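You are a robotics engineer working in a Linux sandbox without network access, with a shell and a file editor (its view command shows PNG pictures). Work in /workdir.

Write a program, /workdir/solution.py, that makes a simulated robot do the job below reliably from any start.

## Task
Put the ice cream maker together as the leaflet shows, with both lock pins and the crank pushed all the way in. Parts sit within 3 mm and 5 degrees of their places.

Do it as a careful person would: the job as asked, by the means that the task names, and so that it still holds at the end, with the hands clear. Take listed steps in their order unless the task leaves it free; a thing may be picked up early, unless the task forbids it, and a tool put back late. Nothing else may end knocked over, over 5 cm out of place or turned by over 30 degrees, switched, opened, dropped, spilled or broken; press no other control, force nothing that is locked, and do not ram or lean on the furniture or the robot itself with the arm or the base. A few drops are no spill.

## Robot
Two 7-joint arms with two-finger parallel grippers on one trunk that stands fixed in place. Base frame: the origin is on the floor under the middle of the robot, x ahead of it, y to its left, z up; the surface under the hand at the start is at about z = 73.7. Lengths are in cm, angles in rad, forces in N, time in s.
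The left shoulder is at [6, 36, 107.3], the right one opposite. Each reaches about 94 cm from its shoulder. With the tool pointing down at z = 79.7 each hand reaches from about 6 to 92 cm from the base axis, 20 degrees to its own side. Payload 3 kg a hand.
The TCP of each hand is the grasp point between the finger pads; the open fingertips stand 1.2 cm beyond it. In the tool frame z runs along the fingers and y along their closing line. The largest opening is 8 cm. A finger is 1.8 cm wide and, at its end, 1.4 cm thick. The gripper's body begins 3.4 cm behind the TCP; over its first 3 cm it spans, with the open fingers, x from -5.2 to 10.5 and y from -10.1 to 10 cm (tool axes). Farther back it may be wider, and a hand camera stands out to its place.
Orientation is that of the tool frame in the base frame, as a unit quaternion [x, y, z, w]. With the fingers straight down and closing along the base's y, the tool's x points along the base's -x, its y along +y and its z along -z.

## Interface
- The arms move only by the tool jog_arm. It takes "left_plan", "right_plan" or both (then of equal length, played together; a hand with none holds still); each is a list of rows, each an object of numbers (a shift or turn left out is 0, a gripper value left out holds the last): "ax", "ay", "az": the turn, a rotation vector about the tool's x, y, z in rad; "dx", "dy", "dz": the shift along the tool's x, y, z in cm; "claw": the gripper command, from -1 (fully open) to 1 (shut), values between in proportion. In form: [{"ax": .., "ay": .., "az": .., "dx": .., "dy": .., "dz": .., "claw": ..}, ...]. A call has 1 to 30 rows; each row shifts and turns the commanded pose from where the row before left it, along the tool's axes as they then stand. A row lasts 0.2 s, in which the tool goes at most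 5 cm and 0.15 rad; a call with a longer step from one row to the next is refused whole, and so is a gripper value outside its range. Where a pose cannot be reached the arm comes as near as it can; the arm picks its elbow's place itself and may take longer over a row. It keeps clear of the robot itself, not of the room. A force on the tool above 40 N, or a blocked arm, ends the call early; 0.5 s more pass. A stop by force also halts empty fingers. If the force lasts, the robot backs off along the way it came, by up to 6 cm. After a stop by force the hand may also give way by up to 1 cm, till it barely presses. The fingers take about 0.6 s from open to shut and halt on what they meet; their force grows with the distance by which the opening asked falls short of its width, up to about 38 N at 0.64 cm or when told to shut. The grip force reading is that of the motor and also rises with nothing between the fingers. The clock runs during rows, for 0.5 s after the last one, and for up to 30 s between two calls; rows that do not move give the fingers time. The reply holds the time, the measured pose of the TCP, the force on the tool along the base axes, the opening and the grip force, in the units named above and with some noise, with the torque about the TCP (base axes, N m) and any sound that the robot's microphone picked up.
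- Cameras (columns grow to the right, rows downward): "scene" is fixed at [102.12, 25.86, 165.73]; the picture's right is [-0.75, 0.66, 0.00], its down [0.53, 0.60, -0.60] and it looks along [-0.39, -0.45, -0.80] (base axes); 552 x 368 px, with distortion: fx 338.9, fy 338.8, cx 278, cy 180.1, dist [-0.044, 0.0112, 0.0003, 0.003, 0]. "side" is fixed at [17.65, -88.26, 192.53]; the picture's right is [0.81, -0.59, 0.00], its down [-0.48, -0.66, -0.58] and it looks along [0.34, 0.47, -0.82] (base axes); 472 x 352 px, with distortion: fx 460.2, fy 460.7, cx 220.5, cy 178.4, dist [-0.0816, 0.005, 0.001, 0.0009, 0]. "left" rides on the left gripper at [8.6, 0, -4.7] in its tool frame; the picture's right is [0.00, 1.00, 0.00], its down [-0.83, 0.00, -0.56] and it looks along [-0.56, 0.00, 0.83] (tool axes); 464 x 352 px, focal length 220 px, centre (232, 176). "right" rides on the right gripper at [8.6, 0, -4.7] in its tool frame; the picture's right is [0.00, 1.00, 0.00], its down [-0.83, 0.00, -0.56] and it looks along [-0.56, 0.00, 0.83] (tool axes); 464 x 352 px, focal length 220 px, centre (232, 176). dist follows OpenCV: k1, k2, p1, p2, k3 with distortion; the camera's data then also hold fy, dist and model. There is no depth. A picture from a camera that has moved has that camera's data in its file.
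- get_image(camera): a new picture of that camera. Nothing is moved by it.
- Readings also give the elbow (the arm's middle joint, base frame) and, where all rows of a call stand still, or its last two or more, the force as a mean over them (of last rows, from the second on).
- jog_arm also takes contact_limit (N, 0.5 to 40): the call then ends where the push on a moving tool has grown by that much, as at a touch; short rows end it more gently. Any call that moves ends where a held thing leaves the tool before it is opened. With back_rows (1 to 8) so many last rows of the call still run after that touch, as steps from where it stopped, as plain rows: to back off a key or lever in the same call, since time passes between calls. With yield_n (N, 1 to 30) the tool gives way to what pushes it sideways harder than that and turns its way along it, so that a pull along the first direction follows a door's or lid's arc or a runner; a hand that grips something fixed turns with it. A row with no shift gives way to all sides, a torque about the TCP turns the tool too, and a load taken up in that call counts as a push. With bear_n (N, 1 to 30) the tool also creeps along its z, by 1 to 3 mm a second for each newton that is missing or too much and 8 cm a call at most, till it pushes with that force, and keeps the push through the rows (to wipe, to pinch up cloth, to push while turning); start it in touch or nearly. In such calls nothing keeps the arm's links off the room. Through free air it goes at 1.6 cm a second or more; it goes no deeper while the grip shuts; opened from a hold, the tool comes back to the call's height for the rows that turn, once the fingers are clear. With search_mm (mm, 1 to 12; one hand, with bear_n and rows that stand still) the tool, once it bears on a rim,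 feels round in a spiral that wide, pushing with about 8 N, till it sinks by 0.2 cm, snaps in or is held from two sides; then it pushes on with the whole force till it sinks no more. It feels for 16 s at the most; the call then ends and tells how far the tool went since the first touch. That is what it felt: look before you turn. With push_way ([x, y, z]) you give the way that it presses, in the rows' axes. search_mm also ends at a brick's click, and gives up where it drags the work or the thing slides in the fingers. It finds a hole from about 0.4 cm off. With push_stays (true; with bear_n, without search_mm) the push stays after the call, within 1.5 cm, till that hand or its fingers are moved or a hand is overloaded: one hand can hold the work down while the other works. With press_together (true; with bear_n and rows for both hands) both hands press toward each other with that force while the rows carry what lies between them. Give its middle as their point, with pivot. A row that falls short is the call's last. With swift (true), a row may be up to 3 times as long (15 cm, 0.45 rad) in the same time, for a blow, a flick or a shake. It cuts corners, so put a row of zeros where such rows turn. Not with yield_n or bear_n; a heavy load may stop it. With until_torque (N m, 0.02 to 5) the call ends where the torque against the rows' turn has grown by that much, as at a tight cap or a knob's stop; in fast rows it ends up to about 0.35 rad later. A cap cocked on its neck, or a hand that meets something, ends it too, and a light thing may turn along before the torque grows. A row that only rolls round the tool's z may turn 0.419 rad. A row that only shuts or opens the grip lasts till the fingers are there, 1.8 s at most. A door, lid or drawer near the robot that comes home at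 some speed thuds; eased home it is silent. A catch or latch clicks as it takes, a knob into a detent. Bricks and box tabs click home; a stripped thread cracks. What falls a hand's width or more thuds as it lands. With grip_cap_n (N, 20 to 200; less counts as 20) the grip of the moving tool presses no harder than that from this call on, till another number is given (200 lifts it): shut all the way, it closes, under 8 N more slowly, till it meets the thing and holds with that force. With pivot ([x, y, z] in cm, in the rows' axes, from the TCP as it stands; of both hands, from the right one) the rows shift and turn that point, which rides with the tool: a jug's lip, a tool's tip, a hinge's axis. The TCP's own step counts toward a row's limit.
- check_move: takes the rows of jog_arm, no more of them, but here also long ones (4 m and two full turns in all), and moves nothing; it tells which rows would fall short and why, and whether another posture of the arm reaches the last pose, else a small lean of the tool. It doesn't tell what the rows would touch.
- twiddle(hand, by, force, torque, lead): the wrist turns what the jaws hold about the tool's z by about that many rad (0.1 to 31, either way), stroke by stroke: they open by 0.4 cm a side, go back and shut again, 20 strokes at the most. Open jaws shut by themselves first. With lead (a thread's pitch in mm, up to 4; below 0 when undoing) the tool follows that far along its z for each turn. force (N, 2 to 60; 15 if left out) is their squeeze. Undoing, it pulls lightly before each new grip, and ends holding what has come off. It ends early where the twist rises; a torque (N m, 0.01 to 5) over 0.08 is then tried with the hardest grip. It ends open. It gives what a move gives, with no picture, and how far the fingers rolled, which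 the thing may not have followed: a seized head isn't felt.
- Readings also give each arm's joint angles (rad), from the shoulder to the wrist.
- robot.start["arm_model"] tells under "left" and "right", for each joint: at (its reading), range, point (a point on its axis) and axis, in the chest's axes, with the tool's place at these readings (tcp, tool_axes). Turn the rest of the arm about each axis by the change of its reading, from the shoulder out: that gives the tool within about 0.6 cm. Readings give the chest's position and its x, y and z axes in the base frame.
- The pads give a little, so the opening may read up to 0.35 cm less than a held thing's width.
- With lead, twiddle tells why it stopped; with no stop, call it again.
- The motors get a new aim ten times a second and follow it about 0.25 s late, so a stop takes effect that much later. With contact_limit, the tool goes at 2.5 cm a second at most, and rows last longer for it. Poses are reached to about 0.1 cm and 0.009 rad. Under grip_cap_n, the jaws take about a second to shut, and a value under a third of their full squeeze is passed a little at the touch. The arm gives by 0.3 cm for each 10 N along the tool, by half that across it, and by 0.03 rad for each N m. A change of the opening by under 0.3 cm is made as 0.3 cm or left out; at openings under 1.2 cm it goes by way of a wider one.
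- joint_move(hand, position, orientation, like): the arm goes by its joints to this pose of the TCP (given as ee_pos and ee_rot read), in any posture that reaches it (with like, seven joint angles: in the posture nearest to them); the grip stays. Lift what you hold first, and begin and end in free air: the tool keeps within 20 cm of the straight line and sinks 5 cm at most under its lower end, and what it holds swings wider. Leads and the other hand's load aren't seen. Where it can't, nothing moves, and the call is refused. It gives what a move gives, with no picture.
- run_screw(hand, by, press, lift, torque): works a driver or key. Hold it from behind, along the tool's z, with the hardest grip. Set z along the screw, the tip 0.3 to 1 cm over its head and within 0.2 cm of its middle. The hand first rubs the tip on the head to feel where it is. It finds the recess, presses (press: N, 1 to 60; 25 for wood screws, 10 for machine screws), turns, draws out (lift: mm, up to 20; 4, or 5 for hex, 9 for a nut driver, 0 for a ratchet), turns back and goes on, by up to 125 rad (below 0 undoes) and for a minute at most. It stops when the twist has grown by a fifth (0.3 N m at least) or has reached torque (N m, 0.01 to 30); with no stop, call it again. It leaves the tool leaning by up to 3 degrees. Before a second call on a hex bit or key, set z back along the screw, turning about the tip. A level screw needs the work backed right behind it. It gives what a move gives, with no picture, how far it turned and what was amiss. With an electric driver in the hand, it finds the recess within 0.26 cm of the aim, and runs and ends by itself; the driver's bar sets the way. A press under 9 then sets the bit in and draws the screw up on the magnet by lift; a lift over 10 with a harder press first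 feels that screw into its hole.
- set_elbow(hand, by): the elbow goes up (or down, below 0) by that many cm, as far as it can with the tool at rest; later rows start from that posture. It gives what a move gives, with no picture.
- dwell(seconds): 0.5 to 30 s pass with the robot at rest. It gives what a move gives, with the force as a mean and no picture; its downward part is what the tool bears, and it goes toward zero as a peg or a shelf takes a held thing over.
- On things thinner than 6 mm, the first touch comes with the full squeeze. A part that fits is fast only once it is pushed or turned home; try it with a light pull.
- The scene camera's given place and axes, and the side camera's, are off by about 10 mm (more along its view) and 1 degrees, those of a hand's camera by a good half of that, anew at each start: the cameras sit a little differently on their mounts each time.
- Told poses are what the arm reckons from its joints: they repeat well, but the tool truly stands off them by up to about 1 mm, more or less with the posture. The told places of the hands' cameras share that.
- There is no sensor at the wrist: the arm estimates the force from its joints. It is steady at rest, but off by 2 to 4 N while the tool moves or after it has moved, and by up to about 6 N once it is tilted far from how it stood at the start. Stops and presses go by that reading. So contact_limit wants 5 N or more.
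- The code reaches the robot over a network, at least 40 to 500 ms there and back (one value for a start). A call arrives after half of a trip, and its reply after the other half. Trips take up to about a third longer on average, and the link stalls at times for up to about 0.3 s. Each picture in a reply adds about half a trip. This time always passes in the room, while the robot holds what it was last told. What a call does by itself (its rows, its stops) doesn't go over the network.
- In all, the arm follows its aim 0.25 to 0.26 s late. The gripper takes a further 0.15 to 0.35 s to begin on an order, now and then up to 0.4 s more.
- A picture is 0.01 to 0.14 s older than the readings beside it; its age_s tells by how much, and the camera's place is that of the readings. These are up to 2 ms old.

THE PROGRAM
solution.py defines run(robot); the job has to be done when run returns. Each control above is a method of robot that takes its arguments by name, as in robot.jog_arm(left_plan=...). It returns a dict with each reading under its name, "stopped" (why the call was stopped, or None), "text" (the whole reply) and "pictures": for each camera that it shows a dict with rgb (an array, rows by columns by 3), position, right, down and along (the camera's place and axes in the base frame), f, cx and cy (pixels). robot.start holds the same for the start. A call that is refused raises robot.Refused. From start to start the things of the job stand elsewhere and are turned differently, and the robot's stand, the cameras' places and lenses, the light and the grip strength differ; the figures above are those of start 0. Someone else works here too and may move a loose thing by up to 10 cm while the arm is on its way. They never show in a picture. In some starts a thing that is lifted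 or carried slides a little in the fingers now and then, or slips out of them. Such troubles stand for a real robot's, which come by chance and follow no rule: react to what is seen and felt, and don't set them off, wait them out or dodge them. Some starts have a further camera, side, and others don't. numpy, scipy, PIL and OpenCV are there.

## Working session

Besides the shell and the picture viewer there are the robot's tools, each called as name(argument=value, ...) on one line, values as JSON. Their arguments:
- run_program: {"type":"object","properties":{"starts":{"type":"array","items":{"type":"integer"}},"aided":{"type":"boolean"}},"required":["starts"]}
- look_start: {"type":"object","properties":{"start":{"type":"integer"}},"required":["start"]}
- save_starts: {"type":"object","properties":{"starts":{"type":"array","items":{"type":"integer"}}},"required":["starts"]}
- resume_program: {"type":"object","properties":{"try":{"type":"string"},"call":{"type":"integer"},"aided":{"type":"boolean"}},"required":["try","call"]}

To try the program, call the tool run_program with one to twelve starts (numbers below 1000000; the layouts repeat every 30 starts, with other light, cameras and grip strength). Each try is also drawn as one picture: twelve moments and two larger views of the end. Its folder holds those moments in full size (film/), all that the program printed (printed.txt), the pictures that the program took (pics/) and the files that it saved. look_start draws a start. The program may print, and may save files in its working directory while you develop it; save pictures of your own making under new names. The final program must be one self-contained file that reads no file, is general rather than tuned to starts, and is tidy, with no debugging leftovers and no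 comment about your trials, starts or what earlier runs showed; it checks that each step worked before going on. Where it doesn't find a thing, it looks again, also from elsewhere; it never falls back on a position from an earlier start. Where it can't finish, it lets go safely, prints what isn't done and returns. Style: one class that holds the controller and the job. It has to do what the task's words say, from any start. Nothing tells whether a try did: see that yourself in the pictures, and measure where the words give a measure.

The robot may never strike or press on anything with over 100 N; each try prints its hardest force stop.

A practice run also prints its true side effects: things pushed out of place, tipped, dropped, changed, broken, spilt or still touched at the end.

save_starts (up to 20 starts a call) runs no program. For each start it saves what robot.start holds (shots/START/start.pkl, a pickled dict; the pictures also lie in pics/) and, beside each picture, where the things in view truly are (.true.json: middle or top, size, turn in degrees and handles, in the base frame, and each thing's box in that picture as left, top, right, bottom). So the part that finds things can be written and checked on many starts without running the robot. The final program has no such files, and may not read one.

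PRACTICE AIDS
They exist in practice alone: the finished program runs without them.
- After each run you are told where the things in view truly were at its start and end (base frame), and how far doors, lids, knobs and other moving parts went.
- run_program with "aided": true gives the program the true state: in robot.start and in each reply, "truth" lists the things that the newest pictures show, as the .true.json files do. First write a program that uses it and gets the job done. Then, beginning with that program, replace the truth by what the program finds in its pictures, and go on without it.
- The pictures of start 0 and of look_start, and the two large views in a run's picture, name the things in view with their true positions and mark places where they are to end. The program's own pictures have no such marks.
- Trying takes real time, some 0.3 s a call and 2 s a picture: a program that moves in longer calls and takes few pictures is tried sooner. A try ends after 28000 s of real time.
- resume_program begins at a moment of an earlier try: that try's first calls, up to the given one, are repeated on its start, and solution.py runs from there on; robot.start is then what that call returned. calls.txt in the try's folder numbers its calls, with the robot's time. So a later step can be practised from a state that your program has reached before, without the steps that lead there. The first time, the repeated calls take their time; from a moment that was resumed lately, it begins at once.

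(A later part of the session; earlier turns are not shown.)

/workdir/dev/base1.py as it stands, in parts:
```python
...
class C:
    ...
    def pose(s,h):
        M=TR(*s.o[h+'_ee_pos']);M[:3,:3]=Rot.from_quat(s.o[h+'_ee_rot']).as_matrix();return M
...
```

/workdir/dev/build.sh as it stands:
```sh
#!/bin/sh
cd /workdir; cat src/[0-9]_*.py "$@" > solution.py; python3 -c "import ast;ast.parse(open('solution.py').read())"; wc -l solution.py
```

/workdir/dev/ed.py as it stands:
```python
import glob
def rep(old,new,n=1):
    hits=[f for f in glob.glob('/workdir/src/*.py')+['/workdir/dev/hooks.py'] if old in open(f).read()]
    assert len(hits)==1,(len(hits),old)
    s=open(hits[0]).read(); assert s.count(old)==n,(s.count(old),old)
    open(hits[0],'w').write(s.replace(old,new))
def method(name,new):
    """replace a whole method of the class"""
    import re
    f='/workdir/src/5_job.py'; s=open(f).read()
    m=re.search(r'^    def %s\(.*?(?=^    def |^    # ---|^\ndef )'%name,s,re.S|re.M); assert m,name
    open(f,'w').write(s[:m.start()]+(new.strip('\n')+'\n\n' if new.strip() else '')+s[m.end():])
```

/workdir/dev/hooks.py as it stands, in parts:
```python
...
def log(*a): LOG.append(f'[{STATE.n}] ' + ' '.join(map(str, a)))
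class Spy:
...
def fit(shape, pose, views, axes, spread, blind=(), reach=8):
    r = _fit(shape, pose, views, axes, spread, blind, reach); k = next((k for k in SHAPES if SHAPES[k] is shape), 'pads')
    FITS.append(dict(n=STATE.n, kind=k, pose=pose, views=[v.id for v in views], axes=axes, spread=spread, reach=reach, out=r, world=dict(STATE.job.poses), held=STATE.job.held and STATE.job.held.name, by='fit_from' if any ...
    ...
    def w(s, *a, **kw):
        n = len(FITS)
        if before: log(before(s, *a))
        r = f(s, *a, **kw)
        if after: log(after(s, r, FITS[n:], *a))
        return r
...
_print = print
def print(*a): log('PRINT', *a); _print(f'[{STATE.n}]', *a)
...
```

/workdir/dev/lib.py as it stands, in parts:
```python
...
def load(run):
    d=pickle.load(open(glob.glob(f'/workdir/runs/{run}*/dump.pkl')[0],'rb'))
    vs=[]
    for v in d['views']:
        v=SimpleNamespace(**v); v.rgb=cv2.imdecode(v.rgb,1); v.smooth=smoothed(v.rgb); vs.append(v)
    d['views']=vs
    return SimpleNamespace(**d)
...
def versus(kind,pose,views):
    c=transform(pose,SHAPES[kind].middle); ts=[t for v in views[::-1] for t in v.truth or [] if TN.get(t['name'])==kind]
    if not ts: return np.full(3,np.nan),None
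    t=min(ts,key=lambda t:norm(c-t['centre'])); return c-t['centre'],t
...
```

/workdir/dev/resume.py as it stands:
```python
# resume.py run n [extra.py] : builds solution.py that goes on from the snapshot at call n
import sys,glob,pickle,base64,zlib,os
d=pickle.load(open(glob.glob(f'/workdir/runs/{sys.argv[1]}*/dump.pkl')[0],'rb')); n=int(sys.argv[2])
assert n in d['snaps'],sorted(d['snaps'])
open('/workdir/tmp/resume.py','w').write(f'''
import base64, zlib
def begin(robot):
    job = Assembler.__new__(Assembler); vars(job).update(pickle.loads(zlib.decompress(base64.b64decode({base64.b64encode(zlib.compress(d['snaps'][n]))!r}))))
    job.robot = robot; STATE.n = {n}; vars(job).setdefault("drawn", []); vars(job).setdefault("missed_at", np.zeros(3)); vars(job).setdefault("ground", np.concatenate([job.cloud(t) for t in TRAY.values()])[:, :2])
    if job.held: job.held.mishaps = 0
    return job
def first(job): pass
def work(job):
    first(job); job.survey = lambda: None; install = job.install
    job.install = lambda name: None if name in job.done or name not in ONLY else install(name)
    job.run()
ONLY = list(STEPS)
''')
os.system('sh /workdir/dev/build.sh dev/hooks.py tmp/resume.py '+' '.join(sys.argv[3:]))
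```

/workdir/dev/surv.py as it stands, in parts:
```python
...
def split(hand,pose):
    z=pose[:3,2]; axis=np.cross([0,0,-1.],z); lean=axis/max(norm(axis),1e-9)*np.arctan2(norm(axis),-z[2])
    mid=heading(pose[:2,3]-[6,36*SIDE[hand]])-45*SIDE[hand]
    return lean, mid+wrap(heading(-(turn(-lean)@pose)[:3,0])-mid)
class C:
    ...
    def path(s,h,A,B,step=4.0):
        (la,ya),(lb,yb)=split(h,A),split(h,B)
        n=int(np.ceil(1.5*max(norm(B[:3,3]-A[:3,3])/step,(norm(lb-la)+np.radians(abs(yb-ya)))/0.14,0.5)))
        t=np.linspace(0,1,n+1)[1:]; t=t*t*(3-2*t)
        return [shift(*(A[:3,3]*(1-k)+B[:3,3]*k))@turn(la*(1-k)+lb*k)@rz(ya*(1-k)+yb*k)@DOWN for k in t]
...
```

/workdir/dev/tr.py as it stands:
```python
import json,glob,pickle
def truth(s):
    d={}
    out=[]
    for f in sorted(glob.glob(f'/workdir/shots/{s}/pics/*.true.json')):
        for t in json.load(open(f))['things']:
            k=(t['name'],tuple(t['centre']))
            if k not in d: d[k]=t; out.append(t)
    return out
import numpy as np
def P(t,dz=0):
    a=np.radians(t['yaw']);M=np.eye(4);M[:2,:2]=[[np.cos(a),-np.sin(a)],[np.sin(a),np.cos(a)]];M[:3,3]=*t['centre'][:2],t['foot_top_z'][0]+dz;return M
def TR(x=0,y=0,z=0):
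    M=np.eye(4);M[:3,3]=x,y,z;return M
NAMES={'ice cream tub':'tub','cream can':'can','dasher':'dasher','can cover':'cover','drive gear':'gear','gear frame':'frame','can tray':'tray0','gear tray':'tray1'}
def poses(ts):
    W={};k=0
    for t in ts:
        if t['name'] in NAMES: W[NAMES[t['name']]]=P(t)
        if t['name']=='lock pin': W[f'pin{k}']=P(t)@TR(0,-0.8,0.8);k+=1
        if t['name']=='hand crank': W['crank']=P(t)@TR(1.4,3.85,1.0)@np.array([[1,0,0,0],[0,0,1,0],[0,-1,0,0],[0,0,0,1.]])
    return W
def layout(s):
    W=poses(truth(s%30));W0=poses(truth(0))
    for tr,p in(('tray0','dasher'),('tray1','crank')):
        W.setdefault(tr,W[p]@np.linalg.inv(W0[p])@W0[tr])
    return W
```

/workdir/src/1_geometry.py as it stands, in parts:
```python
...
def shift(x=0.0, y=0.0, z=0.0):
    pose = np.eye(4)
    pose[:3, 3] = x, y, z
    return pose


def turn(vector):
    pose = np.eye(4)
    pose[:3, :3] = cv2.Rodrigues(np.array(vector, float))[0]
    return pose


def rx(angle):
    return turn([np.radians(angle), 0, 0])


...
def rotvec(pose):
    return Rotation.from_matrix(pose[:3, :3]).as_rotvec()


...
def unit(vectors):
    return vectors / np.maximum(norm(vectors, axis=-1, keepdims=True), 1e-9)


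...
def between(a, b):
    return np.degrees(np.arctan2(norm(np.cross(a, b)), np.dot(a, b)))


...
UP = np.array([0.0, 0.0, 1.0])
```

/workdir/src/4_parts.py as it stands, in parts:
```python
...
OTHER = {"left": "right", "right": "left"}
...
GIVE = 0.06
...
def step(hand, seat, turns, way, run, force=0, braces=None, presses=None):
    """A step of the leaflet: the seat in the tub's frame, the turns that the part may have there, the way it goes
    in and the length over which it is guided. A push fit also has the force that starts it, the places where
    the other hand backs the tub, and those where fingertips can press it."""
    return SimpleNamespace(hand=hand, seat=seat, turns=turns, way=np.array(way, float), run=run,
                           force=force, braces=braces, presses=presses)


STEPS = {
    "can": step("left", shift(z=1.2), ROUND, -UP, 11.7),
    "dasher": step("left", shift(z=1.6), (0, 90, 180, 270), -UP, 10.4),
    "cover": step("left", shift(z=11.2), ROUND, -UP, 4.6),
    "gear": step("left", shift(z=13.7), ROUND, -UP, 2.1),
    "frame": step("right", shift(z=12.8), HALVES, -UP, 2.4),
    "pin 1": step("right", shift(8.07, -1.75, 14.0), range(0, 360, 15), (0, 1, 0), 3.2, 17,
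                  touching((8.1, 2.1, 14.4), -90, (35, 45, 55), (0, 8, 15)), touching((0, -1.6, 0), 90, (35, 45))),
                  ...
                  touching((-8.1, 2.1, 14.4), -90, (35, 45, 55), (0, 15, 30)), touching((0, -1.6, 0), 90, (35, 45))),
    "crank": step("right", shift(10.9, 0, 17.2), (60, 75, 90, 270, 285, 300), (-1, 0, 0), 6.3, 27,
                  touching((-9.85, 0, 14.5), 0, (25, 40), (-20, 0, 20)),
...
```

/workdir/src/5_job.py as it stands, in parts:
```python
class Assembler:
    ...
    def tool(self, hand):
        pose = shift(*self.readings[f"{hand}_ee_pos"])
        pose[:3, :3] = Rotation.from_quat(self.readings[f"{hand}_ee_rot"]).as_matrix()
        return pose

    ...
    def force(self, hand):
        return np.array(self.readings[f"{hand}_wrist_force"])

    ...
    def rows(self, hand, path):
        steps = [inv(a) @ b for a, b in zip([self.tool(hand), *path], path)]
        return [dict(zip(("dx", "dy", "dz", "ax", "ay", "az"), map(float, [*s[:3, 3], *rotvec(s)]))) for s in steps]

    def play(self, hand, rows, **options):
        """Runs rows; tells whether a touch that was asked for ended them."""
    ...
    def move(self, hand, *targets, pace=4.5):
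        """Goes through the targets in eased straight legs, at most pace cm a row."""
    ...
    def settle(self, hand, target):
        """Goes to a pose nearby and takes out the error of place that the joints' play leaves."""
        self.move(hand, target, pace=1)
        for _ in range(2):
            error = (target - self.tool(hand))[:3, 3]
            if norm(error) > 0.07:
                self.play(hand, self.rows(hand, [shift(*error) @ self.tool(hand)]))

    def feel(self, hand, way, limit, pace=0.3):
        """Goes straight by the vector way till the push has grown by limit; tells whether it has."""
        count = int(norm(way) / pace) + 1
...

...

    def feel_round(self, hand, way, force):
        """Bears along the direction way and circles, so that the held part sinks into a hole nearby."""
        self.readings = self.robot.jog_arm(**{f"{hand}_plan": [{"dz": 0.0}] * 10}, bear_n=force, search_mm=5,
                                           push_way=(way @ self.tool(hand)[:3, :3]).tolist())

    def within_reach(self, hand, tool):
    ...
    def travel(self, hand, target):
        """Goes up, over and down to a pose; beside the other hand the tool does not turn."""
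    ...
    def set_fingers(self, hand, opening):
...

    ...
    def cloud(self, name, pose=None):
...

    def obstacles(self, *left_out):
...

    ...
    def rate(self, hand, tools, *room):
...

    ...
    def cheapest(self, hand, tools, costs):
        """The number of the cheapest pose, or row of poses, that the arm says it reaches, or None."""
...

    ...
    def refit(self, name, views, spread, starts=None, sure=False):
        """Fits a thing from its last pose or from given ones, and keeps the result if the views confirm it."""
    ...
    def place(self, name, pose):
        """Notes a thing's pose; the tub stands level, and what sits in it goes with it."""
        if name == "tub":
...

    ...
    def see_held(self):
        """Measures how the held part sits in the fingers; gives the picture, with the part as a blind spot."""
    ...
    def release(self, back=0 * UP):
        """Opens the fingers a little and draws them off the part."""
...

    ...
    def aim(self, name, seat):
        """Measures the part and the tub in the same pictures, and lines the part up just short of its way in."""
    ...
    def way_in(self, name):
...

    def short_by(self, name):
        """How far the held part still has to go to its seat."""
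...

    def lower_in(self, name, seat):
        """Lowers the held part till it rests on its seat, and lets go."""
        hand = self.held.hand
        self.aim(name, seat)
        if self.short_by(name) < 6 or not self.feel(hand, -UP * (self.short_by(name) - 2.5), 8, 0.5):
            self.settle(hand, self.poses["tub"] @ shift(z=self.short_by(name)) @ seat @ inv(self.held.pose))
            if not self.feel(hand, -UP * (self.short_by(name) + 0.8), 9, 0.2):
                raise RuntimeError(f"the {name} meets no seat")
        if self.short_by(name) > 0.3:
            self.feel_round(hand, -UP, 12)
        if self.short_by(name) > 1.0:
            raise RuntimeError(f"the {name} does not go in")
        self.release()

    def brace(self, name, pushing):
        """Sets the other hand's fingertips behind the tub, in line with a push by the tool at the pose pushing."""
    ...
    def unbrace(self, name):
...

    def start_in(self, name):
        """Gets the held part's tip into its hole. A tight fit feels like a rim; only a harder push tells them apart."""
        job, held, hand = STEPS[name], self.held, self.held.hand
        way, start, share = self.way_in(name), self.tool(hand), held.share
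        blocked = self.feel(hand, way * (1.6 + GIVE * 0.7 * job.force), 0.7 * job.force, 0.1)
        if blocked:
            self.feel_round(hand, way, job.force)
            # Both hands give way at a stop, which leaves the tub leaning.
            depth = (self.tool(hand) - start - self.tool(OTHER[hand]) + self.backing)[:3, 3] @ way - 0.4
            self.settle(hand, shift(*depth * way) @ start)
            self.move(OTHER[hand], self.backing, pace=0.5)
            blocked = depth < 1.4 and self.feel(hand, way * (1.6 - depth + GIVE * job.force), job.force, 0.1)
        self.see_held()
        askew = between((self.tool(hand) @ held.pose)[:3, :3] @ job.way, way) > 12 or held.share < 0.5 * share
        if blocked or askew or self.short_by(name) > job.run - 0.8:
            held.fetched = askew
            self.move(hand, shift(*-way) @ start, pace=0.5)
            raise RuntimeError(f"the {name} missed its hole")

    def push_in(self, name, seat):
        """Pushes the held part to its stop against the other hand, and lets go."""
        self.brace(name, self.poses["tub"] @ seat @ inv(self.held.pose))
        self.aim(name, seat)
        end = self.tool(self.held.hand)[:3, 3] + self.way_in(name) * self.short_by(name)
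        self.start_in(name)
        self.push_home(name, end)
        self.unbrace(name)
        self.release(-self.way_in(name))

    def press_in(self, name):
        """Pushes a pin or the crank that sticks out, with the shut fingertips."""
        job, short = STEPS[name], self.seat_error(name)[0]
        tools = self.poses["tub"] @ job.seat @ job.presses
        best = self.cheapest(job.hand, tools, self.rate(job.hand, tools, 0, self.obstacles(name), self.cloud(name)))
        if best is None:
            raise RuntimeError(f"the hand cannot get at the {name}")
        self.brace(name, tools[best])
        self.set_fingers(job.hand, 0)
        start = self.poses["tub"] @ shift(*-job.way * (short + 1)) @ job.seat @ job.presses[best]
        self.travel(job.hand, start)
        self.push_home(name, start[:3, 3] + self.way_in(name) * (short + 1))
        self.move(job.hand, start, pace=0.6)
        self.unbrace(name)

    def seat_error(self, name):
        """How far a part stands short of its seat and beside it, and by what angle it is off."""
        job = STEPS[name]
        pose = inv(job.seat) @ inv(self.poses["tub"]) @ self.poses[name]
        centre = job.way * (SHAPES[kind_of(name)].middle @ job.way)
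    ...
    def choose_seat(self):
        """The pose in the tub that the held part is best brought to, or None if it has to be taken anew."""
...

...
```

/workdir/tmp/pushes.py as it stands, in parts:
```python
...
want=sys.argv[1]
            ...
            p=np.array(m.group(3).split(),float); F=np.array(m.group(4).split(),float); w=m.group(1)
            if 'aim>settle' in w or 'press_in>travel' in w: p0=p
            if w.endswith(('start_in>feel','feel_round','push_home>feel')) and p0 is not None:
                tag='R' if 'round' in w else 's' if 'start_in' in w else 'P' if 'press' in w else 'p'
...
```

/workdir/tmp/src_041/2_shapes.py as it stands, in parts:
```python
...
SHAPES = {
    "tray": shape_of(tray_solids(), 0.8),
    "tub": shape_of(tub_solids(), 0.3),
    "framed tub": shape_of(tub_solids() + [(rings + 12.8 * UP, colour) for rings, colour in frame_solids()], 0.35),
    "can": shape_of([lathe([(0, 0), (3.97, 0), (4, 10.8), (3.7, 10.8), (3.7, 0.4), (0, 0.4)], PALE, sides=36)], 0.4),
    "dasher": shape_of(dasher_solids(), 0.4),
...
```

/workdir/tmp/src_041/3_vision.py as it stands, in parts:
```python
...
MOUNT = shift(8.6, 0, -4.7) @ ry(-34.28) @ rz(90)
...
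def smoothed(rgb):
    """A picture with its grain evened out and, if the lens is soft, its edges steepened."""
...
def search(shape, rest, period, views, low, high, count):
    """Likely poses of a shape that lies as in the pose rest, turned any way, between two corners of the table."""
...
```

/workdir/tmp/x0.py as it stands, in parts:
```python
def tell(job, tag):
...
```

View /workdir/tmp/a.png

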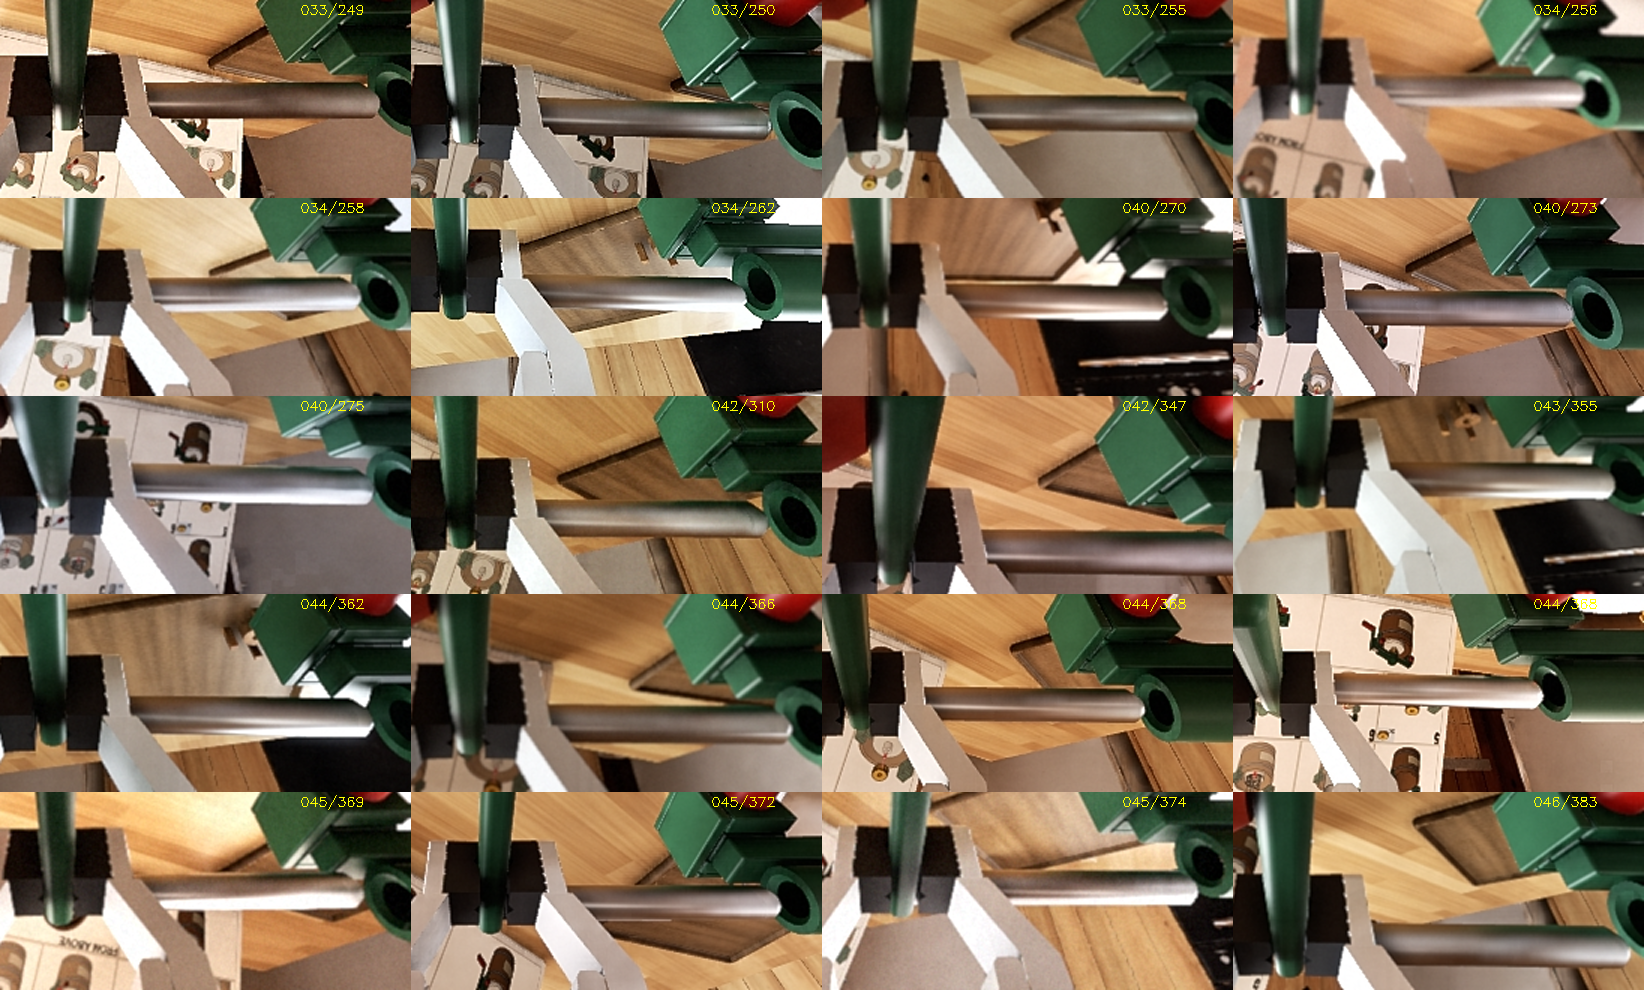

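```bash
cd /workdir/dev; cat > hc.py <<'EOF'
# crank in-hand variants, judged at the shaft
from lib import *
S=[s for s in pickle.load(open('/workdir/tmp/held.pkl','rb')) if len(s)>=4 and s[0]['w']<1]
base=SHAPES['crank']
def weighted(tip,end,side=1):
    P=base.points; w=np.ones(len(P)); w[(P[:,0]<-0.05)]=side; w[P[:,0]<-8.7]=tip; w[(P[:,2]>0.7)&(P[:,0]>-0.01)]=end
    return SimpleNamespace(**dict(vars(base),lengths=base.lengths*w))
def about_handle(a): return shift(z=-7.5)@rx(a)@shift(z=7.5)
def see(v,prev,tip=1,end=1,side=1,pen=1.6,ks=(0,-0.5,0.5),angs=(0,-4,4,-8,8),spread=(0.2,0.1,0.25,1.5,3,2),turn=about_handle):
    shape=weighted(tip,end,side); ray=unit(prev[:3,3]-MOUNT[:3,3])
    fs=[fit(shape,v.tool@shift(*k*ray)@prev@turn(a),[v],v.tool,spread) for k,a in product(ks,angs)]
    return max(fs,key=lambda r:r[1]/(1+pen*norm(rotvec(inv(v.tool@prev)@r[0]))))
def score(see,**kw):
    R=[];bad=[];t0=time.time()
    for seq in S:
        prev=seq[0]['start']
        for i,x in enumerate(seq[:4]):
            v=SimpleNamespace(**vars(x['view'])); v.rgb=cv2.imdecode(v.rgb,1); v.smooth=smoothed(v.rgb)
            p,sh=see(v,prev,**kw); prev=inv(v.tool)@p
            e,tt=versus('crank',p,[v])
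            if tt is None or i==0: continue
            e=v.tool[:3,:3].T@e; ray=unit(prev[:3,3]-MOUNT[:3,3]); r=[e@ray,2*e@np.cross([0,1,0],ray)]; R.append([i,*r])
            if i==3 and norm(r)>0.5: bad.append(f"{x['run'][:3]}/{x['run'][-3:]}({r[0]:.1f},{r[1]:.1f})")
    R=np.array(R); L=R[R[:,0]==3,1:]
    print({k:w for k,w in kw.items() if k!='turn'},'last mean',L.mean(0),'sd',L.std(0),'all sd',R[:,1:].std(0),'n>0.5',(norm(R[:,1:],axis=1)>0.5).sum(),'n>0.7',(norm(R[:,1:],axis=1)>0.7).sum(),round(time.time()-t0),'s\n   ',*bad,flush=True)
if __name__=='__main__':
    for a in sys.argv[1:]: score(see,**eval(f'dict({a})'))
EOF
(OMP_NUM_THREADS=1 python3 hc.py 'angs=(0,-3,3),turn=rx' 'tip=6,end=6,pen=0.5' 'tip=8,end=1,pen=0.5' > ../tmp/h1.txt 2>&1 &
OMP_NUM_THREADS=1 python3 hc.py 'tip=6,end=6' 'tip=1,end=6,pen=0.5' 'tip=8,end=8,side=0.3,pen=0.5' > ../tmp/h2.txt 2>&1; wait); cat ../tmp/h1.txt ../tmp/h2.txt
```

```text
{'angs': (0, -3, 3)} last mean [0.04 0.17] sd [0.13 0.17] all sd [0.14 0.21] n>0.5 25 n>0.7 9 62 s
    033/250(0.4,0.7) 034/256(0.5,0.7) 040/275(0.2,0.5) 044/366(0.3,0.5) 045/375(0.2,0.5) 046/383(0.1,0.8)
{'tip': 6, 'end': 6, 'pen': 0.5} last mean [0.04 0.23] sd [0.21 0.35] all sd [0.2  0.42] n>0.5 50 n>0.7 28 94 s
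    033/250(0.3,0.7) 033/255(0.5,0.6) 034/256(0.5,0.8) 034/258(0.3,0.6) 034/262(-0.5,-0.3) 038/260(0.2,1.0) 040/275(0.2,0.5) 040/278(0.1,0.5) 042/348(0.3,0.5) 044/362(-0.4,-1.2) 045/372(-1.1,-0.2) 045/374(0.1,0.8) 045/375(0.2,0.5) 046/383(0.4,0.7) 046/410(0.2,1.9)
{'tip': 8, 'end': 1, 'pen': 0.5} last mean [0.01 0.17] sd [0.28 0.28] all sd [0.24 0.29] n>0.5 43 n>0.7 19 99 s
    033/249(0.3,1.3) 033/250(0.4,0.7) 033/255(0.3,0.5) 034/256(0.6,0.8) 034/258(0.3,0.5) 034/262(-0.5,-0.4) 040/273(0.4,0.4) 040/275(0.3,0.5) 042/310(-1.7,-0.8) 043/355(0.2,0.9) 044/360(-0.5,-0.1) 044/366(0.3,0.5) 044/368(0.4,0.5) 045/372(-1.1,-0.2) 045/373(-0.3,-0.5)
{'tip': 6, 'end': 6} last mean [0.05 0.22] sd [0.21 0.25] all sd [0.19 0.29] n>0.5 40 n>0.7 21 101 s
    033/250(0.3,0.7) 034/256(0.5,0.8) 034/258(0.3,0.6) 038/260(0.2,1.0) 040/275(0.2,0.5) 040/278(0.1,0.5) 042/311(0.8,-0.1) 042/348(0.3,0.5) 045/372(-1.1,-0.2) 045/374(0.1,0.8) 045/375(0.2,0.5) 046/383(-0.1,-0.7) 046/416(0.2,0.9)
{'tip': 1, 'end': 6, 'pen': 0.5} last mean [0.06 0.31] sd [0.22 0.54] all sd [0.21 0.48] n>0.5 60 n>0.7 34 96 s
    033/255(0.4,0.5) 034/256(0.5,0.8) 034/258(0.3,0.6) 034/259(0.5,2.4) 038/260(0.2,1.0) 039/266(-0.4,-2.2) 039/268(-0.2,-0.9) 040/273(0.4,0.5) 040/275(0.2,0.5) 041/309(0.5,1.3) 041/315(0.1,0.7) 042/320(0.4,1.1) 042/347(0.6,1.2) 044/366(0.3,0.5) 044/368(0.5,0.5) 045/372(-0.6,-0.4) 045/373(-0.7,0.1) 045/375(0.3,0.7) 045/379(0.2,0.4) 046/383(0.3,0.4) 046/383(0.3,1.1) 046/398(0.2,0.5) 046/410(0.3,2.3)
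{'tip': 8, 'end': 8, 'side': 0.3, 'pen': 0.5} last mean [0.04 0.28] sd [0.23 0.6 ] all sd [0.22 0.55] n>0.5 65 n>0.7 38 100 s
    033/249(-0.0,2.7) 033/250(0.4,0.7) 034/256(0.7,1.0) 034/262(-0.5,-0.3) 038/260(0.4,1.1) 040/274(0.0,-0.9) 040/275(0.2,0.5) 042/311(-0.3,0.5) 042/335(-0.3,-1.0) 042/347(0.3,1.0) 042/348(0.2,0.5) 044/366(0.3,0.5) 044/367(0.5,2.0) 045/372(-0.2,-0.7) 045/373(-0.7,0.1) 045/375(0.2,0.5) 045/380(0.3,0.5) 046/383(0.9,1.3) 046/392(-0.4,-2.7) 046/410(0.2,1.9)
```

```bash
cd /workdir; cat > tmp/depths.py <<'EOF'
import glob,re,sys,numpy as np
for d in sorted(glob.glob('runs/0[2-9]*_*')):
    try: L=open(d+'/log.txt').read().split('\n')
    except: continue
    cur=None; first=False
    for i,l in enumerate(L):
        m=re.search(r'ATTEMPT (.*) t=',l)
        if m: cur=m.group(1)
        m=re.search(r'\. ([lr]) (\S+) (\d+) t \S+ \[(.*?)\] F \[(.*?)\]',l)
        if not m: continue
        p=np.array(m.group(4).split(),float); w=m.group(2)
        if 'brace>settle' in w: b=p
        if 'brace>move' in w and 'unbrace' not in w: b0=p
        if 'aim>settle' in w: p0=p; first=True
        if w.endswith('start_in>feel') and first and 'Fo' in l:
            first=False
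            if 'stopped' not in l: continue
            o=np.array(eval(re.search(r'Fo \[.*?\] (\[.*?\])',l).group(1))); way=(b-b0)*[1,1,0]; way/=np.linalg.norm(way)
            nxt=[x for x in L[i+1:i+9] if 'went since' in x or ' held ' in x]
            print(d[5:],cur,re.search(r"limit': ([\d.]{,4})",l).group(1),'travel %.2f other %.2f depth %.2f'%((p-p0)@way,(o-b)@way,(p-p0-o+b)@way),re.search(r'row \d+',l).group(0),'/',m.group(3),[ (re.search(r'touch: (\[.*?\])',x) or re.search(r'(short.*)',x)).group(1) for x in nxt])
EOF
python3 tmp/depths.py
```

```text
024_start193 crank 18.9 travel -1.28 other -0.01 depth -1.27 row 25 / 27 ['[-1.42, 0.73, 0.45]']
033_start255 pin 2 11.8 travel -1.75 other -0.38 depth -1.37 row 22 / 24 ['[1.97, 2.77, 0.0]', 'short 0.0 askew 2']
034_start261 pin 2 11.8 travel -1.41 other -0.21 depth -1.21 row 20 / 24 ['[2.25, 2.28, 0.02]', 'short 0.3 askew 1']
034_start262 crank 18.9 travel -1.17 other -0.32 depth -0.86 row 25 / 28 ['[-2.48, 2.27, 1.04]', 'short 4.3 askew 1']
040_start270 crank 18.9 travel -1.73 other -0.27 depth -1.46 row 28 / 28 ['[-1.26, 0.36, 0.49]', 'short 4.7 askew 1']
040_start272 pin 2 11.8 travel -1.55 other -0.45 depth -1.11 row 22 / 24 ['[1.06, 3.55, 0.06]', 'short 0.2 askew 1']
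040_start275 crank 18.9 travel -1.16 other -0.10 depth -1.06 row 25 / 28 ['[-0.49, 0.23, -0.51]', 'short 4.9 askew 2']
040_start278 pin 1 11.8 travel -1.50 other -0.21 depth -1.29 row 19 / 24 ['[2.59, 1.93, 0.0]', 'short 0.3 askew 2']
041_start314 pin 2 11.8 travel -1.43 other -0.38 depth -1.05 row 21 / 24 ['[1.89, 2.67, 0.06]', 'short 0.3 askew 2']
042_start310 pin 1 11.8 travel -0.57 other -0.13 depth -0.44 row 11 / 24 ['[0.79, 0.56, 0.66]', 'short 2.0 askew 0']
042_start310 pin 1 11.8 travel -0.74 other -0.08 depth -0.65 row 13 / 24 ['[0.68, 0.5, 0.78]', 'short 2.1 askew 1']
042_start311 crank 18.9 travel -1.48 other -0.26 depth -1.22 row 28 / 28 ['[0.1, 0.62, 0.14]', 'short 4.8 askew 3']
042_start350 crank 18.9 travel -1.57 other -0.04 depth -1.53 row 28 / 28 ['[-0.66, 0.16, -0.37]', 'short 5.2 askew 2']
043_start351 pin 2 11.8 travel -1.66 other -0.46 depth -1.20 row 23 / 24 ['[2.22, 2.43, 0.02]', 'short 0.1 askew 2']
044_start368 crank 18.9 travel -0.87 other -0.31 depth -0.55 row 26 / 28 ['[-4.22, 5.37, 0.98]', 'short 1.2 askew 2']
044_start368 crank 18.9 travel -0.50 other -0.27 depth -0.23 row 23 / 28 ['[-1.25, 2.06, 0.52]', 'short 4.9 askew 1']
045_start374 crank 18.9 travel -1.10 other -0.41 depth -0.69 row 27 / 28 ['[-2.78, 4.19, 1.21]', 'short 2.0 askew 2']
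046_start383 crank 18.9 travel -0.98 other -0.41 depth -0.57 row 26 / 28 ['[-4.69, 5.69, 0.7]', 'short 0.1 askew 1']
046_start392 crank 18.9 travel -1.73 other -0.33 depth -1.40 row 28 / 28 ['[-1.34, 0.43, 0.62]', 'short 4.7 askew 1']
```

```bash
cd /workdir; cat > tmp/x1.py <<'EOF'
def work(job):
    job.readings = job.robot.start
    seat = job.choose_seat(); name = 'crank'
    job.brace(name, job.poses["tub"] @ seat @ inv(job.held.pose)); job.aim(name, seat)
    way = job.way_in(name); tell(job, 0); R = job.poses['tub'][:3, :3]
    def go(v, n, lim=30):
        d = (R @ v) @ job.tool('right')[:3, :3] / n
        stop = job.play('right', [dict(dx=d[0], dy=d[1], dz=d[2])] * n, contact_limit=lim); tell(job, ''); return stop or norm(job.force('right')) > 33
    go((-2.4, 0, 0), 24); go(OFF, 5)
    for k in range(8):
        if go((-0.5, 0, 0), 4): break
OFF = (0, 0, -0.8)
EOF
python3 dev/resume.py 046_start392 363 tmp/x0.py tmp/x1.py
```

```text
1682 solution.py
```

resume_program(try="046_start392", call=363, aided=true)

```text
start 392: the program ran to its end; ended at 876 s after 32 calls; force stops 0; side effects: icecream tub is still touched; icecream crank is still touched; icecream crank does not stay where it was left; picture: runs/048_start392/film.png
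truly, at the start (base frame, cm): ice cream tub middle [76.1, -14.1, 81.7], turned -180.0 degrees; cream can middle [72.7, 19.9, 80.1], turned 171.0 degrees; dasher middle [72.0, 8.3, 81.8], turned -108.0 degrees; can cover middle [89.5, 15.3, 76.0], turned -108.0 degrees; drive gear middle [85.8, 3.9, 75.3], turned -108.0 degrees; gear frame middle [73.7, -48.9, 77.6], turned 63.0 degrees; lock pin middle [57.6, -34.0, 75.5], turned -104.0 degrees; lock pin middle [56.2, -39.8, 75.5], turned -104.0 degrees; hand crank middle [59.7, -45.6, 75.7], turned -104.0 degrees; gear tray middle [64.0, -44.3, 74.9], turned -104.0 degrees
truly, at the end (base frame, cm): ice cream tub middle [63.6, -7.8, 82.0], turned -30.0 degrees; cream can middle [63.6, -7.9, 81.0], turned -159.0 degrees; can cover middle [63.4, -7.7, 86.9], turned 133.0 degrees; drive gear middle [63.3, -7.6, 88.7], turned -78.0 degrees; gear frame middle [63.2, -7.5, 90.1], turned -30.0 degrees; lock pin middle [55.8, -4.3, 88.1], turned -30.0 degrees; lock pin middle [69.8, -12.5, 88.8], turned -31.0 degrees; hand crank middle [72.8, -18.4, 91.2], turned -37.0 degrees; ice cream maker leaflet middle [99.4, -36.0, 87.4], turned -113.0 degrees; gear tray middle [64.1, -44.2, 74.9], turned -104.0 degrees; can tray middle [81.1, 12.2, 75.6], turned -108.0 degrees
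0 R [0. 0. 0.] [-1.  1. -2.] L [0. 0. 0.] [-0. -0.  1.] fr [0. 0. 0.] cr [16.3 -3.8  1.5] tilt 0 0 0 yaw 0.0 0.77 
 R [-1.7 -0.2  0.2] [15.  1.  2.] L [-0.2 -0.  -0.1] [-8.  0.  0.] fr [-0.4 -0.   0.2] cr [14.9 -4.   1.5] tilt 1 1 1 yaw -2.0 0.77 
 R [-1.7 -0.1 -0.6] [14.  1.  1.] L [-0.2 -0.  -0.1] [-6.  1.  1.] fr [-0.4  0.   0.1] cr [14.8 -4.   1. ] tilt 1 1 4 yaw -2.0 0.84 
 R [-2.1 -0.2 -0.6] [17.  0.  1.] L [-0.3 -0.  -0.1] [-10.   1.   3.] fr [-0.5  0.1  0.2] cr [14.6 -4.4  0.9] tilt 1 1 5 yaw -4.0 0.88 
 R [-2.5 -0.2 -0.5] [20. -0. -1.] L [-0.5 -0.1 -0.2] [-15.   2.   4.] fr [-0.7  0.2  0.2] cr [14.3 -4.3  0.9] tilt 2 2 6 yaw -5.0 0.91 
 R [-2.8 -0.3 -0.6] [22. -1.  1.] L [-0.5 -0.1 -0.2] [-18.   1.   2.] fr [-0.7  0.3  0.2] cr [14.  -4.5  0.9] tilt 2 2 6 yaw -6.0 0.94 
 R [-3.  -0.4 -0.4] [27. -2.  4.] L [-0.6 -0.1 -0.3] [-21.   2.   2.] fr [-0.8  0.2  0.3] cr [13.9 -4.6  1. ] tilt 2 2 6 yaw -7.0 0.94 
 R [-3.2 -0.5 -0.2] [33. -2.  6.] L [-0.7 -0.1 -0.3] [-25.   1.   1.] fr [-1.   0.3  0.3] cr [13.8 -4.6  1.1] tilt 3 3 6 yaw -7.0 0.94 
END can [0. -0.1 -1. ] 3; cov [-0.2 -0.  4.9] 3; gea [-0.4 0.  6.7] 3; fra [-0.5 0.1 8.1] 3; pin [-8.5 -0.9 6.1] 14; pin [7.7 -1.  6.8] 7; cra [13.3 -4.6 9.2] 6
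cpu 2 pics 4 done 7 MB 256
```

```bash
cd /workdir; rm -f runs/048*/dump.pkl; grep "SLIDE\|ATTEMPT crank\|tub n=" runs/046_start383/log.txt | awk -F'[][]' '$2>340' | cut -c1-160 | head; cat > tmp/x1.py <<'EOF'
def work(job):
    job.readings = job.robot.start
    seat = job.choose_seat(); name = 'crank'
    job.brace(name, job.poses["tub"] @ seat @ inv(job.held.pose)); job.aim(name, seat)
    way = job.way_in(name); tell(job, 0); R = job.poses['tub'][:3, :3]
    def go(v, n, lim=30):
        d = (R @ v) @ job.tool('right')[:3, :3] / n
        stop = job.play('right', [dict(dx=d[0], dy=d[1], dz=d[2])] * n, contact_limit=lim); tell(job, ''); return stop or norm(job.force('right')) > 33
    def look():
        job.refit('tub', [job.see_held()], (0.4, 0.4, 0.1, 0.2, 0.2, 3)); _print('short', round(job.short_by(name), 2), job.held.pose[:3, 3], round(job.held.share, 2))
    go((-2.7, 0, 0), 27, 12); look()
    job.feel_round('right', way, 10); _print([l[:200] for l in job.readings['text'].split('\n') if 'touch' in l or 'stopped' in l]); tell(job, 'R'); look()
    for k in range(8):
        if go((-0.5, 0, 0), 4): break
EOF
python3 dev/resume.py 046_start383 338 tmp/x0.py tmp/x1.py
```

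```text
[344]   refit ok framed tub n=1 v=1 share 0.44 moved 0.06 err [ 0.03  0.01 -0.13] yaw -0.4 tilt 0.0/0
[351]   refit ok framed tub n=1 v=2 share 0.55 moved 0.07 err [-0.   -0.04 -0.1 ] yaw 0.6 tilt 0.0/0
[373]   refit FAIL framed tub n=1 v=2 share 0.02 moved 0.17 err [-4.69 15.7   0.  ] yaw 45.3 tilt 0.0/0
[373]   refit ok framed tub n=6 v=2 share 0.36 moved 0.70 err [-0.04  0.17 -0.05] yaw -179.8 tilt 0.0/0
[377]   refit ok framed tub n=1 v=2 share 0.54 moved 0.13 err [ 0.01  0.13 -0.16] yaw 0.9 tilt 0.0/0
[377] ATTEMPT crank t=695.5
[393]   refit ok framed tub n=1 v=2 share 0.49 moved 0.11 err [-0.01  0.05 -0.09] yaw 1.0 tilt 0.0/0
[393] ATTEMPT crank t=739.3
[393] SLIDE [65.09 -1.25] -79 -> [65.09 -1.25] -60 [0.  0.5 0.4 0.4 0.6 0. ]
[398]   refit ok framed tub n=1 v=1 share 0.52 moved 0.09 err [ 0.    0.13 -0.05] yaw 0.7 tilt 0.0/0
1684 solution.py
```

resume_program(try="046_start383", call=338, aided=true)

```text
start 383: the program ran to its end; ended at 674 s after 40 calls; force stops 0; side effects: icecream tub is still touched; icecream crank is still touched; picture: runs/049_start383/film.png
truly, at the start (base frame, cm): ice cream tub middle [75.8, 15.5, 81.8], turned -9.0 degrees; cream can middle [60.8, 54.7, 80.2], turned -179.0 degrees; dasher middle [57.3, 39.9, 81.9], turned -91.0 degrees; can cover middle [72.5, 53.5, 76.1], turned -134.0 degrees; drive gear middle [71.8, 39.8, 75.4], turned -91.0 degrees; gear frame middle [83.4, -17.4, 77.5], turned 112.0 degrees; lock pin middle [65.8, -6.7, 75.6], turned -73.0 degrees; lock pin middle [67.5, -12.4, 75.6], turned -73.0 degrees; hand crank middle [73.5, -15.6, 75.8], turned -73.0 degrees; gear tray middle [76.6, -12.3, 75.0], turned -73.0 degrees; can tray middle [64.9, 46.4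, 75.7], turned -91.0 degrees
truly, at the end (base frame, cm): ice cream tub middle [59.5, 14.9, 82.4], turned -40.0 degrees; cream can middle [59.6, 14.8, 81.4], turned -154.0 degrees; dasher middle [59.4, 15.0, 83.5], turned -130.0 degrees; can cover middle [59.2, 15.2, 87.2], turned -143.0 degrees; drive gear middle [59.1, 15.4, 89.1], turned -80.0 degrees; gear frame middle [59.0, 15.5, 90.5], turned -40.0 degrees; lock pin middle [64.7, 9.5, 89.6], turned -41.0 degrees; lock pin middle [52.3, 19.8, 88.1], turned -39.0 degrees; hand crank middle [68.0, 2.6, 91.9], turned -41.0 degrees; gear tray middle [76.7, -12.3, 75.0], turned -73.0 degrees; can tray middle [64.9, 46.4, 75.7], turned -91.0 degrees; ice cream maker leaflet middle [106.1, 12.0, 87.5], turned -78.0 degrees
0 R [0. 0. 0.] [ 1.  0. -1.] L [0. 0. 0.] [-1. -0. -2.] fr [0. 0. 0.] cr [16.4 -3.9  2. ] tilt 0 0 3 yaw 1.0 0.76 
 R [-0.7 -0.2 -0. ] [ 5. -0. -1.] L [-0.1 -0.  -0.1] [-0.  1. -2.] fr [-0.1 -0.1  0. ] cr [15.7 -4.1  2. ] tilt 0 0 3 yaw 0.0 0.77 !
short 6.15 [-1.58  0.37  1.36] 0.41
['the right tool went since the first touch: [-0.51, -0.2, -0.25]']
R R [-1.  -0.6 -0.3] [ 9.  1. -1.] L [-0.2 -0.  -0.1] [-3. -0. -2.] fr [-0.3 -0.3  0.1] cr [15.8 -3.8  1.6] tilt 0 0 6 yaw 1.0 0.77 
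short 5.92 [-1.57  0.36  1.31] 0.39
 R [-1.1 -0.7 -0.2] [14.  1. -0.] L [-0.4  0.  -0.1] [-7. -0. -2.] fr [-0.5 -0.2  0.1] cr [15.7 -3.9  1.7] tilt 1 1 6 yaw 1.0 0.77 
 R [-1.4 -0.8 -0.1] [18.  2.  1.] L [-0.5  0.  -0.2] [-12.  -0.  -2.] fr [-0.7 -0.3  0.2] cr [15.7 -3.9  1.8] tilt 1 2 6 yaw 1.0 0.77 
 R [-1.6 -0.8  0. ] [22. -0.  2.] L [-0.6  0.  -0.2] [-17.  -1.  -2.] fr [-0.9 -0.2  0.3] cr [15.7 -4.   1.7] tilt 2 2 6 yaw 1.0 0.77 
 R [-1.8 -0.9  0. ] [25.  1.  2.] L [-0.8  0.1 -0.3] [-20.  -0.  -2.] fr [-1.  -0.2  0.4] cr [15.6 -3.7  1.7] tilt 3 3 7 yaw 1.0 0.78 
 R [-2.1 -1.   0. ] [29.  1.  2.] L [-1.   0.1 -0.4] [-25.  -1.  -3.] fr [-1.3 -0.2  0.5] cr [15.6 -3.8  1.6] tilt 4 4 7 yaw 1.0 0.81 
 R [-2.4 -1.2 -0.1] [30.  1.  2.] L [-1.2  0.1 -0.5] [-30.  -1.  -4.] fr [-1.5 -0.2  0.6] cr [15.5 -4.   1.5] tilt 4 5 9 yaw 1.0 0.84 
 R [-2.8 -1.2 -0.1] [33.  3.  0.] L [-1.4  0.1 -0.5] [-35.  -0.  -4.] fr [-1.6 -0.1  0.6] cr [15.2 -4.1  1.4] tilt 5 6 10 yaw -1.0 0.91 
END can [0.1 -0. -1. ] 5; das [-0.1 0.  1.1] 5; cov [-0.4 0.  4.8] 5; gea [-0.6 0.1 6.7] 5; fra [-0.8 0.1 8.1] 6; pin [7.5 -0.8 7.2] 8; pin [-8.7 -0.9 5.7] 9; cra [14.4 -4.  9.5] 10
cpu 2 pics 6 done 7 MB 259
```

```bash
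cd /workdir; rm -f runs/049*/dump.pkl; cp -r src tmp/src_046; cat > tmp/e.py <<'EOF'
import sys; sys.path.insert(0,'dev')
from ed import *
rep('(0, 1, 0), 3.2, 17,','(0, 1, 0), 3.2, 26,',2)
rep('(-1, 0, 0), 6.3, 27,','(-1, 0, 0), 6.3, 32,')
rep('''A push fit also has the force that starts it, the places where
    the other hand backs the tub, and those where fingertips can press it."""''','''A push fit also has the most force that it may need, the places
    where the other hand backs the tub, and those where fingertips can press it."""''')
method('push_home','''
    def side_steps(self, name):
        """Steps across a part's way in, to try in turn where it catches: none, down, up and to either side."""
        level = np.cross(self.way_in(name), UP)
        return 0.55 * np.array([0 * UP, -UP, UP, level, -level])

    def thrust(self, name):
        return -self.force(STEPS[name].hand) @ self.way_in(name)

    def push_on(self, name, end):
        """Pushes in stages toward the tool's pose end, on till a stop is felt, and eases off again."""
        job, way = STEPS[name], self.way_in(name)
        hand, other = job.hand, OTHER[job.hand]
        for stages in range(int(norm((end - self.tool(hand))[:3, 3]) / 1.8) + 1, 0, -1):
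            # Both arms yield to the fit's drag; unless that is made up for, the tub leans and the part binds.
            self.play(other, self.rows(other, [shift(*(self.backing - self.tool(other))[:2, 3]) @ self.tool(other)]))
            rest = (end - self.tool(hand))[:3, 3] * [1, 1, 0]
            spare = float(np.clip(job.force - self.thrust(name), 8, job.force))
            if self.feel(hand, rest - way * (rest @ way) * (1 - 1 / stages), spare, 0.15):
                break
        else:
            self.feel(hand, way * 3, 12, 0.12)
        back = np.clip(GIVE * (self.force(other) @ way + self.thrust(name)) / 2, 0, 1.5)
        self.move(hand, shift(*-way * back) @ self.tool(hand), pace=0.4)

    def push_home(self, name, end):
        """Pushes a part to its stop. A tip that catches on the way is freed by a step of the hand to one side."""
        hand, way = STEPS[name].hand, self.way_in(name)
        self.push_on(name, end)
        for aside in -self.side_steps(name):
            rest = (end - self.tool(hand))[:3, 3] @ way
            if rest < 0.6:
                return
            self.settle(hand, shift(*aside - (rest + 0.3) * way) @ end)
            self.push_on(name, shift(*aside) @ end)
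''')
method('start_in','''
    def start_in(self, name):
        """Gets the held part's tip into its hole; gives the pose from which the tool did so, or None."""
        job, held, hand = STEPS[name], self.held, self.held.hand
        way, aimed, tub, share = self.way_in(name), self.tool(hand), self.poses["tub"], held.share
        for aside in self.side_steps(name):
            start = shift(*aside) @ aimed
            self.settle(hand, start)
            blocked = self.feel(hand, way * (1.6 + GIVE * 0.6 * job.force), 0.6 * job.force, 0.1)
            view = self.see_held()
            if blocked:
                # A tight fit feels like the rim; only the depth tells them apart.
                self.refit("tub", [view], (0.4, 0.4, 0.1, 0, 0, 3))
            if between((self.tool(hand) @ held.pose)[:3, :3] @ job.way, way) > 12 or held.share < 0.5 * share:
                held.fetched = True
                break
            passed_by = aside.any() and not blocked and self.thrust(name) < 4
            if self.short_by(name) < job.run - 0.4 and not passed_by:
                return start
            self.move(hand, start, pace=0.5)
            self.move(OTHER[hand], self.backing, pace=0.5)
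            self.place("tub", tub)
        return None

    def draw_back(self, name):
        """Takes the held part back from its hole; if the tub comes along, the part is left in it."""
        job, hand, tub = STEPS[name], self.held.hand, self.poses["tub"]
        pull = shift(*self.way_in(name) * (self.short_by(name) - job.run - 1.5))
        self.move(hand, pull @ self.tool(hand), pace=0.5)
        self.refit("tub", [self.see_held()], (0.4, 0.4, 0.1, 0, 0, 3), [tub, pull @ tub])
        if self.short_by(name) < job.run:
            self.release(-self.way_in(name))
''')
method('push_in','''
    def push_in(self, name, seat):
        """Pushes the held part to its stop against the other hand, and lets go."""
        self.brace(name, self.poses["tub"] @ seat @ inv(self.held.pose))
        self.aim(name, seat)
        stroke = shift(*self.way_in(name) * self.short_by(name))
        start = self.start_in(name)
        if start is None:
            self.draw_back(name)
            raise RuntimeError(f"the {name} missed its hole")
        self.push_home(name, stroke @ start)
        self.unbrace(name)
        self.release(-self.way_in(name))
''')
method('press_in','''
    def press_in(self, name):
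        """Pushes a pin or the crank that sticks out, with the shut fingertips, which first lift it if it sags."""
        job = STEPS[name]
        tools = self.poses["tub"] @ job.seat @ job.presses
        best = self.cheapest(job.hand, tools, self.rate(job.hand, tools, 0, self.obstacles(name), self.cloud(name)))
        if best is None:
            raise RuntimeError(f"the hand cannot get at the {name}")
        self.brace(name, tools[best])
        self.set_fingers(job.hand, 0)
        way, end = self.way_in(name), self.poses["tub"] @ job.seat @ job.presses[best]
        out = (self.poses[name] - self.poses["tub"] @ job.seat)[:3, 3]
        start = shift(*out - way) @ end
        self.travel(job.hand, start)
        self.move(job.hand, shift(*1.5 * way) @ start, shift(*1.8 * way - out * UP) @ start, pace=0.3)
        self.push_home(name, end)
        self.move(job.hand, start, pace=0.6)
        self.unbrace(name)
''')
rep('''    def feel_round(self, hand, way, force):
        """Bears along the direction way and circles, so that the held part sinks into a hole nearby."""
        self.readings = self.robot.jog_arm(**{f"{hand}_plan": [{"dz": 0.0}] * 10}, bear_n=force, search_mm=5,
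                                           push_way=(way @ self.tool(hand)[:3, :3]).tolist())
''','''    def feel_round(self, hand):
        """Bears down and circles, so that the held part sinks into a hole nearby."""
        self.readings = self.robot.jog_arm(**{f"{hand}_plan": [{"dz": 0.0}] * 10}, bear_n=12, search_mm=5,
                                           push_way=(-UP @ self.tool(hand)[:3, :3]).tolist())
''')
rep('self.feel_round(hand, -UP, 12)','self.feel_round(hand)')
EOF
python3 tmp/e.py; sed -i 's/push_home>feel/push_on>feel/' tmp/pushes.py; python3 dev/resume.py 046_start383 338
```

```text
1702 solution.py
```

resume_program(try="046_start383", call=338, aided=true)

```text
start 383: the program ran to its end; ended at 815 s after 80 calls; force stops 0; side effects: none; picture: runs/050_start383/film.png
truly, at the start (base frame, cm): ice cream tub middle [75.8, 15.5, 81.8], turned -9.0 degrees; cream can middle [60.8, 54.7, 80.2], turned -179.0 degrees; dasher middle [57.3, 39.9, 81.9], turned -91.0 degrees; can cover middle [72.5, 53.5, 76.1], turned -134.0 degrees; drive gear middle [71.8, 39.8, 75.4], turned -91.0 degrees; gear frame middle [83.4, -17.4, 77.5], turned 112.0 degrees; lock pin middle [65.8, -6.7, 75.6], turned -73.0 degrees; lock pin middle [67.5, -12.4, 75.6], turned -73.0 degrees; hand crank middle [73.5, -15.6, 75.8], turned -73.0 degrees; gear tray middle [76.6, -12.3, 75.0], turned -73.0 degrees; can tray middle [64.9, 46.4, 75.7], turned -91.0 degrees
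truly, at the end (base frame, cm): ice cream tub middle [60.2, 14.5, 81.8], turned -37.0 degrees; cream can middle [60.2, 14.5, 80.8], turned -151.0 degrees; can cover middle [60.2, 14.4, 86.7], turned -141.0 degrees; drive gear middle [60.2, 14.5, 88.5], turned -77.0 degrees; gear frame middle [60.2, 14.6, 89.9], turned -37.0 degrees; lock pin middle [53.3, 18.7, 88.2], turned -36.0 degrees; hand crank middle [67.7, 8.6, 87.5], turned -38.0 degrees
END can [-0. 0. -1.] 0; cov [0.1 -0.1 4.9] 0; gea [-0.  0.  6.7] 0; fra [-0.1 0.1 8.1] 0; pin [8.1 -0.9 6.4] 13; pin [-8. -0.8 6.4] 4; cra [9.5 -0.2 5.7] 88
cpu 60 pics 10 done 8 MB 283
```

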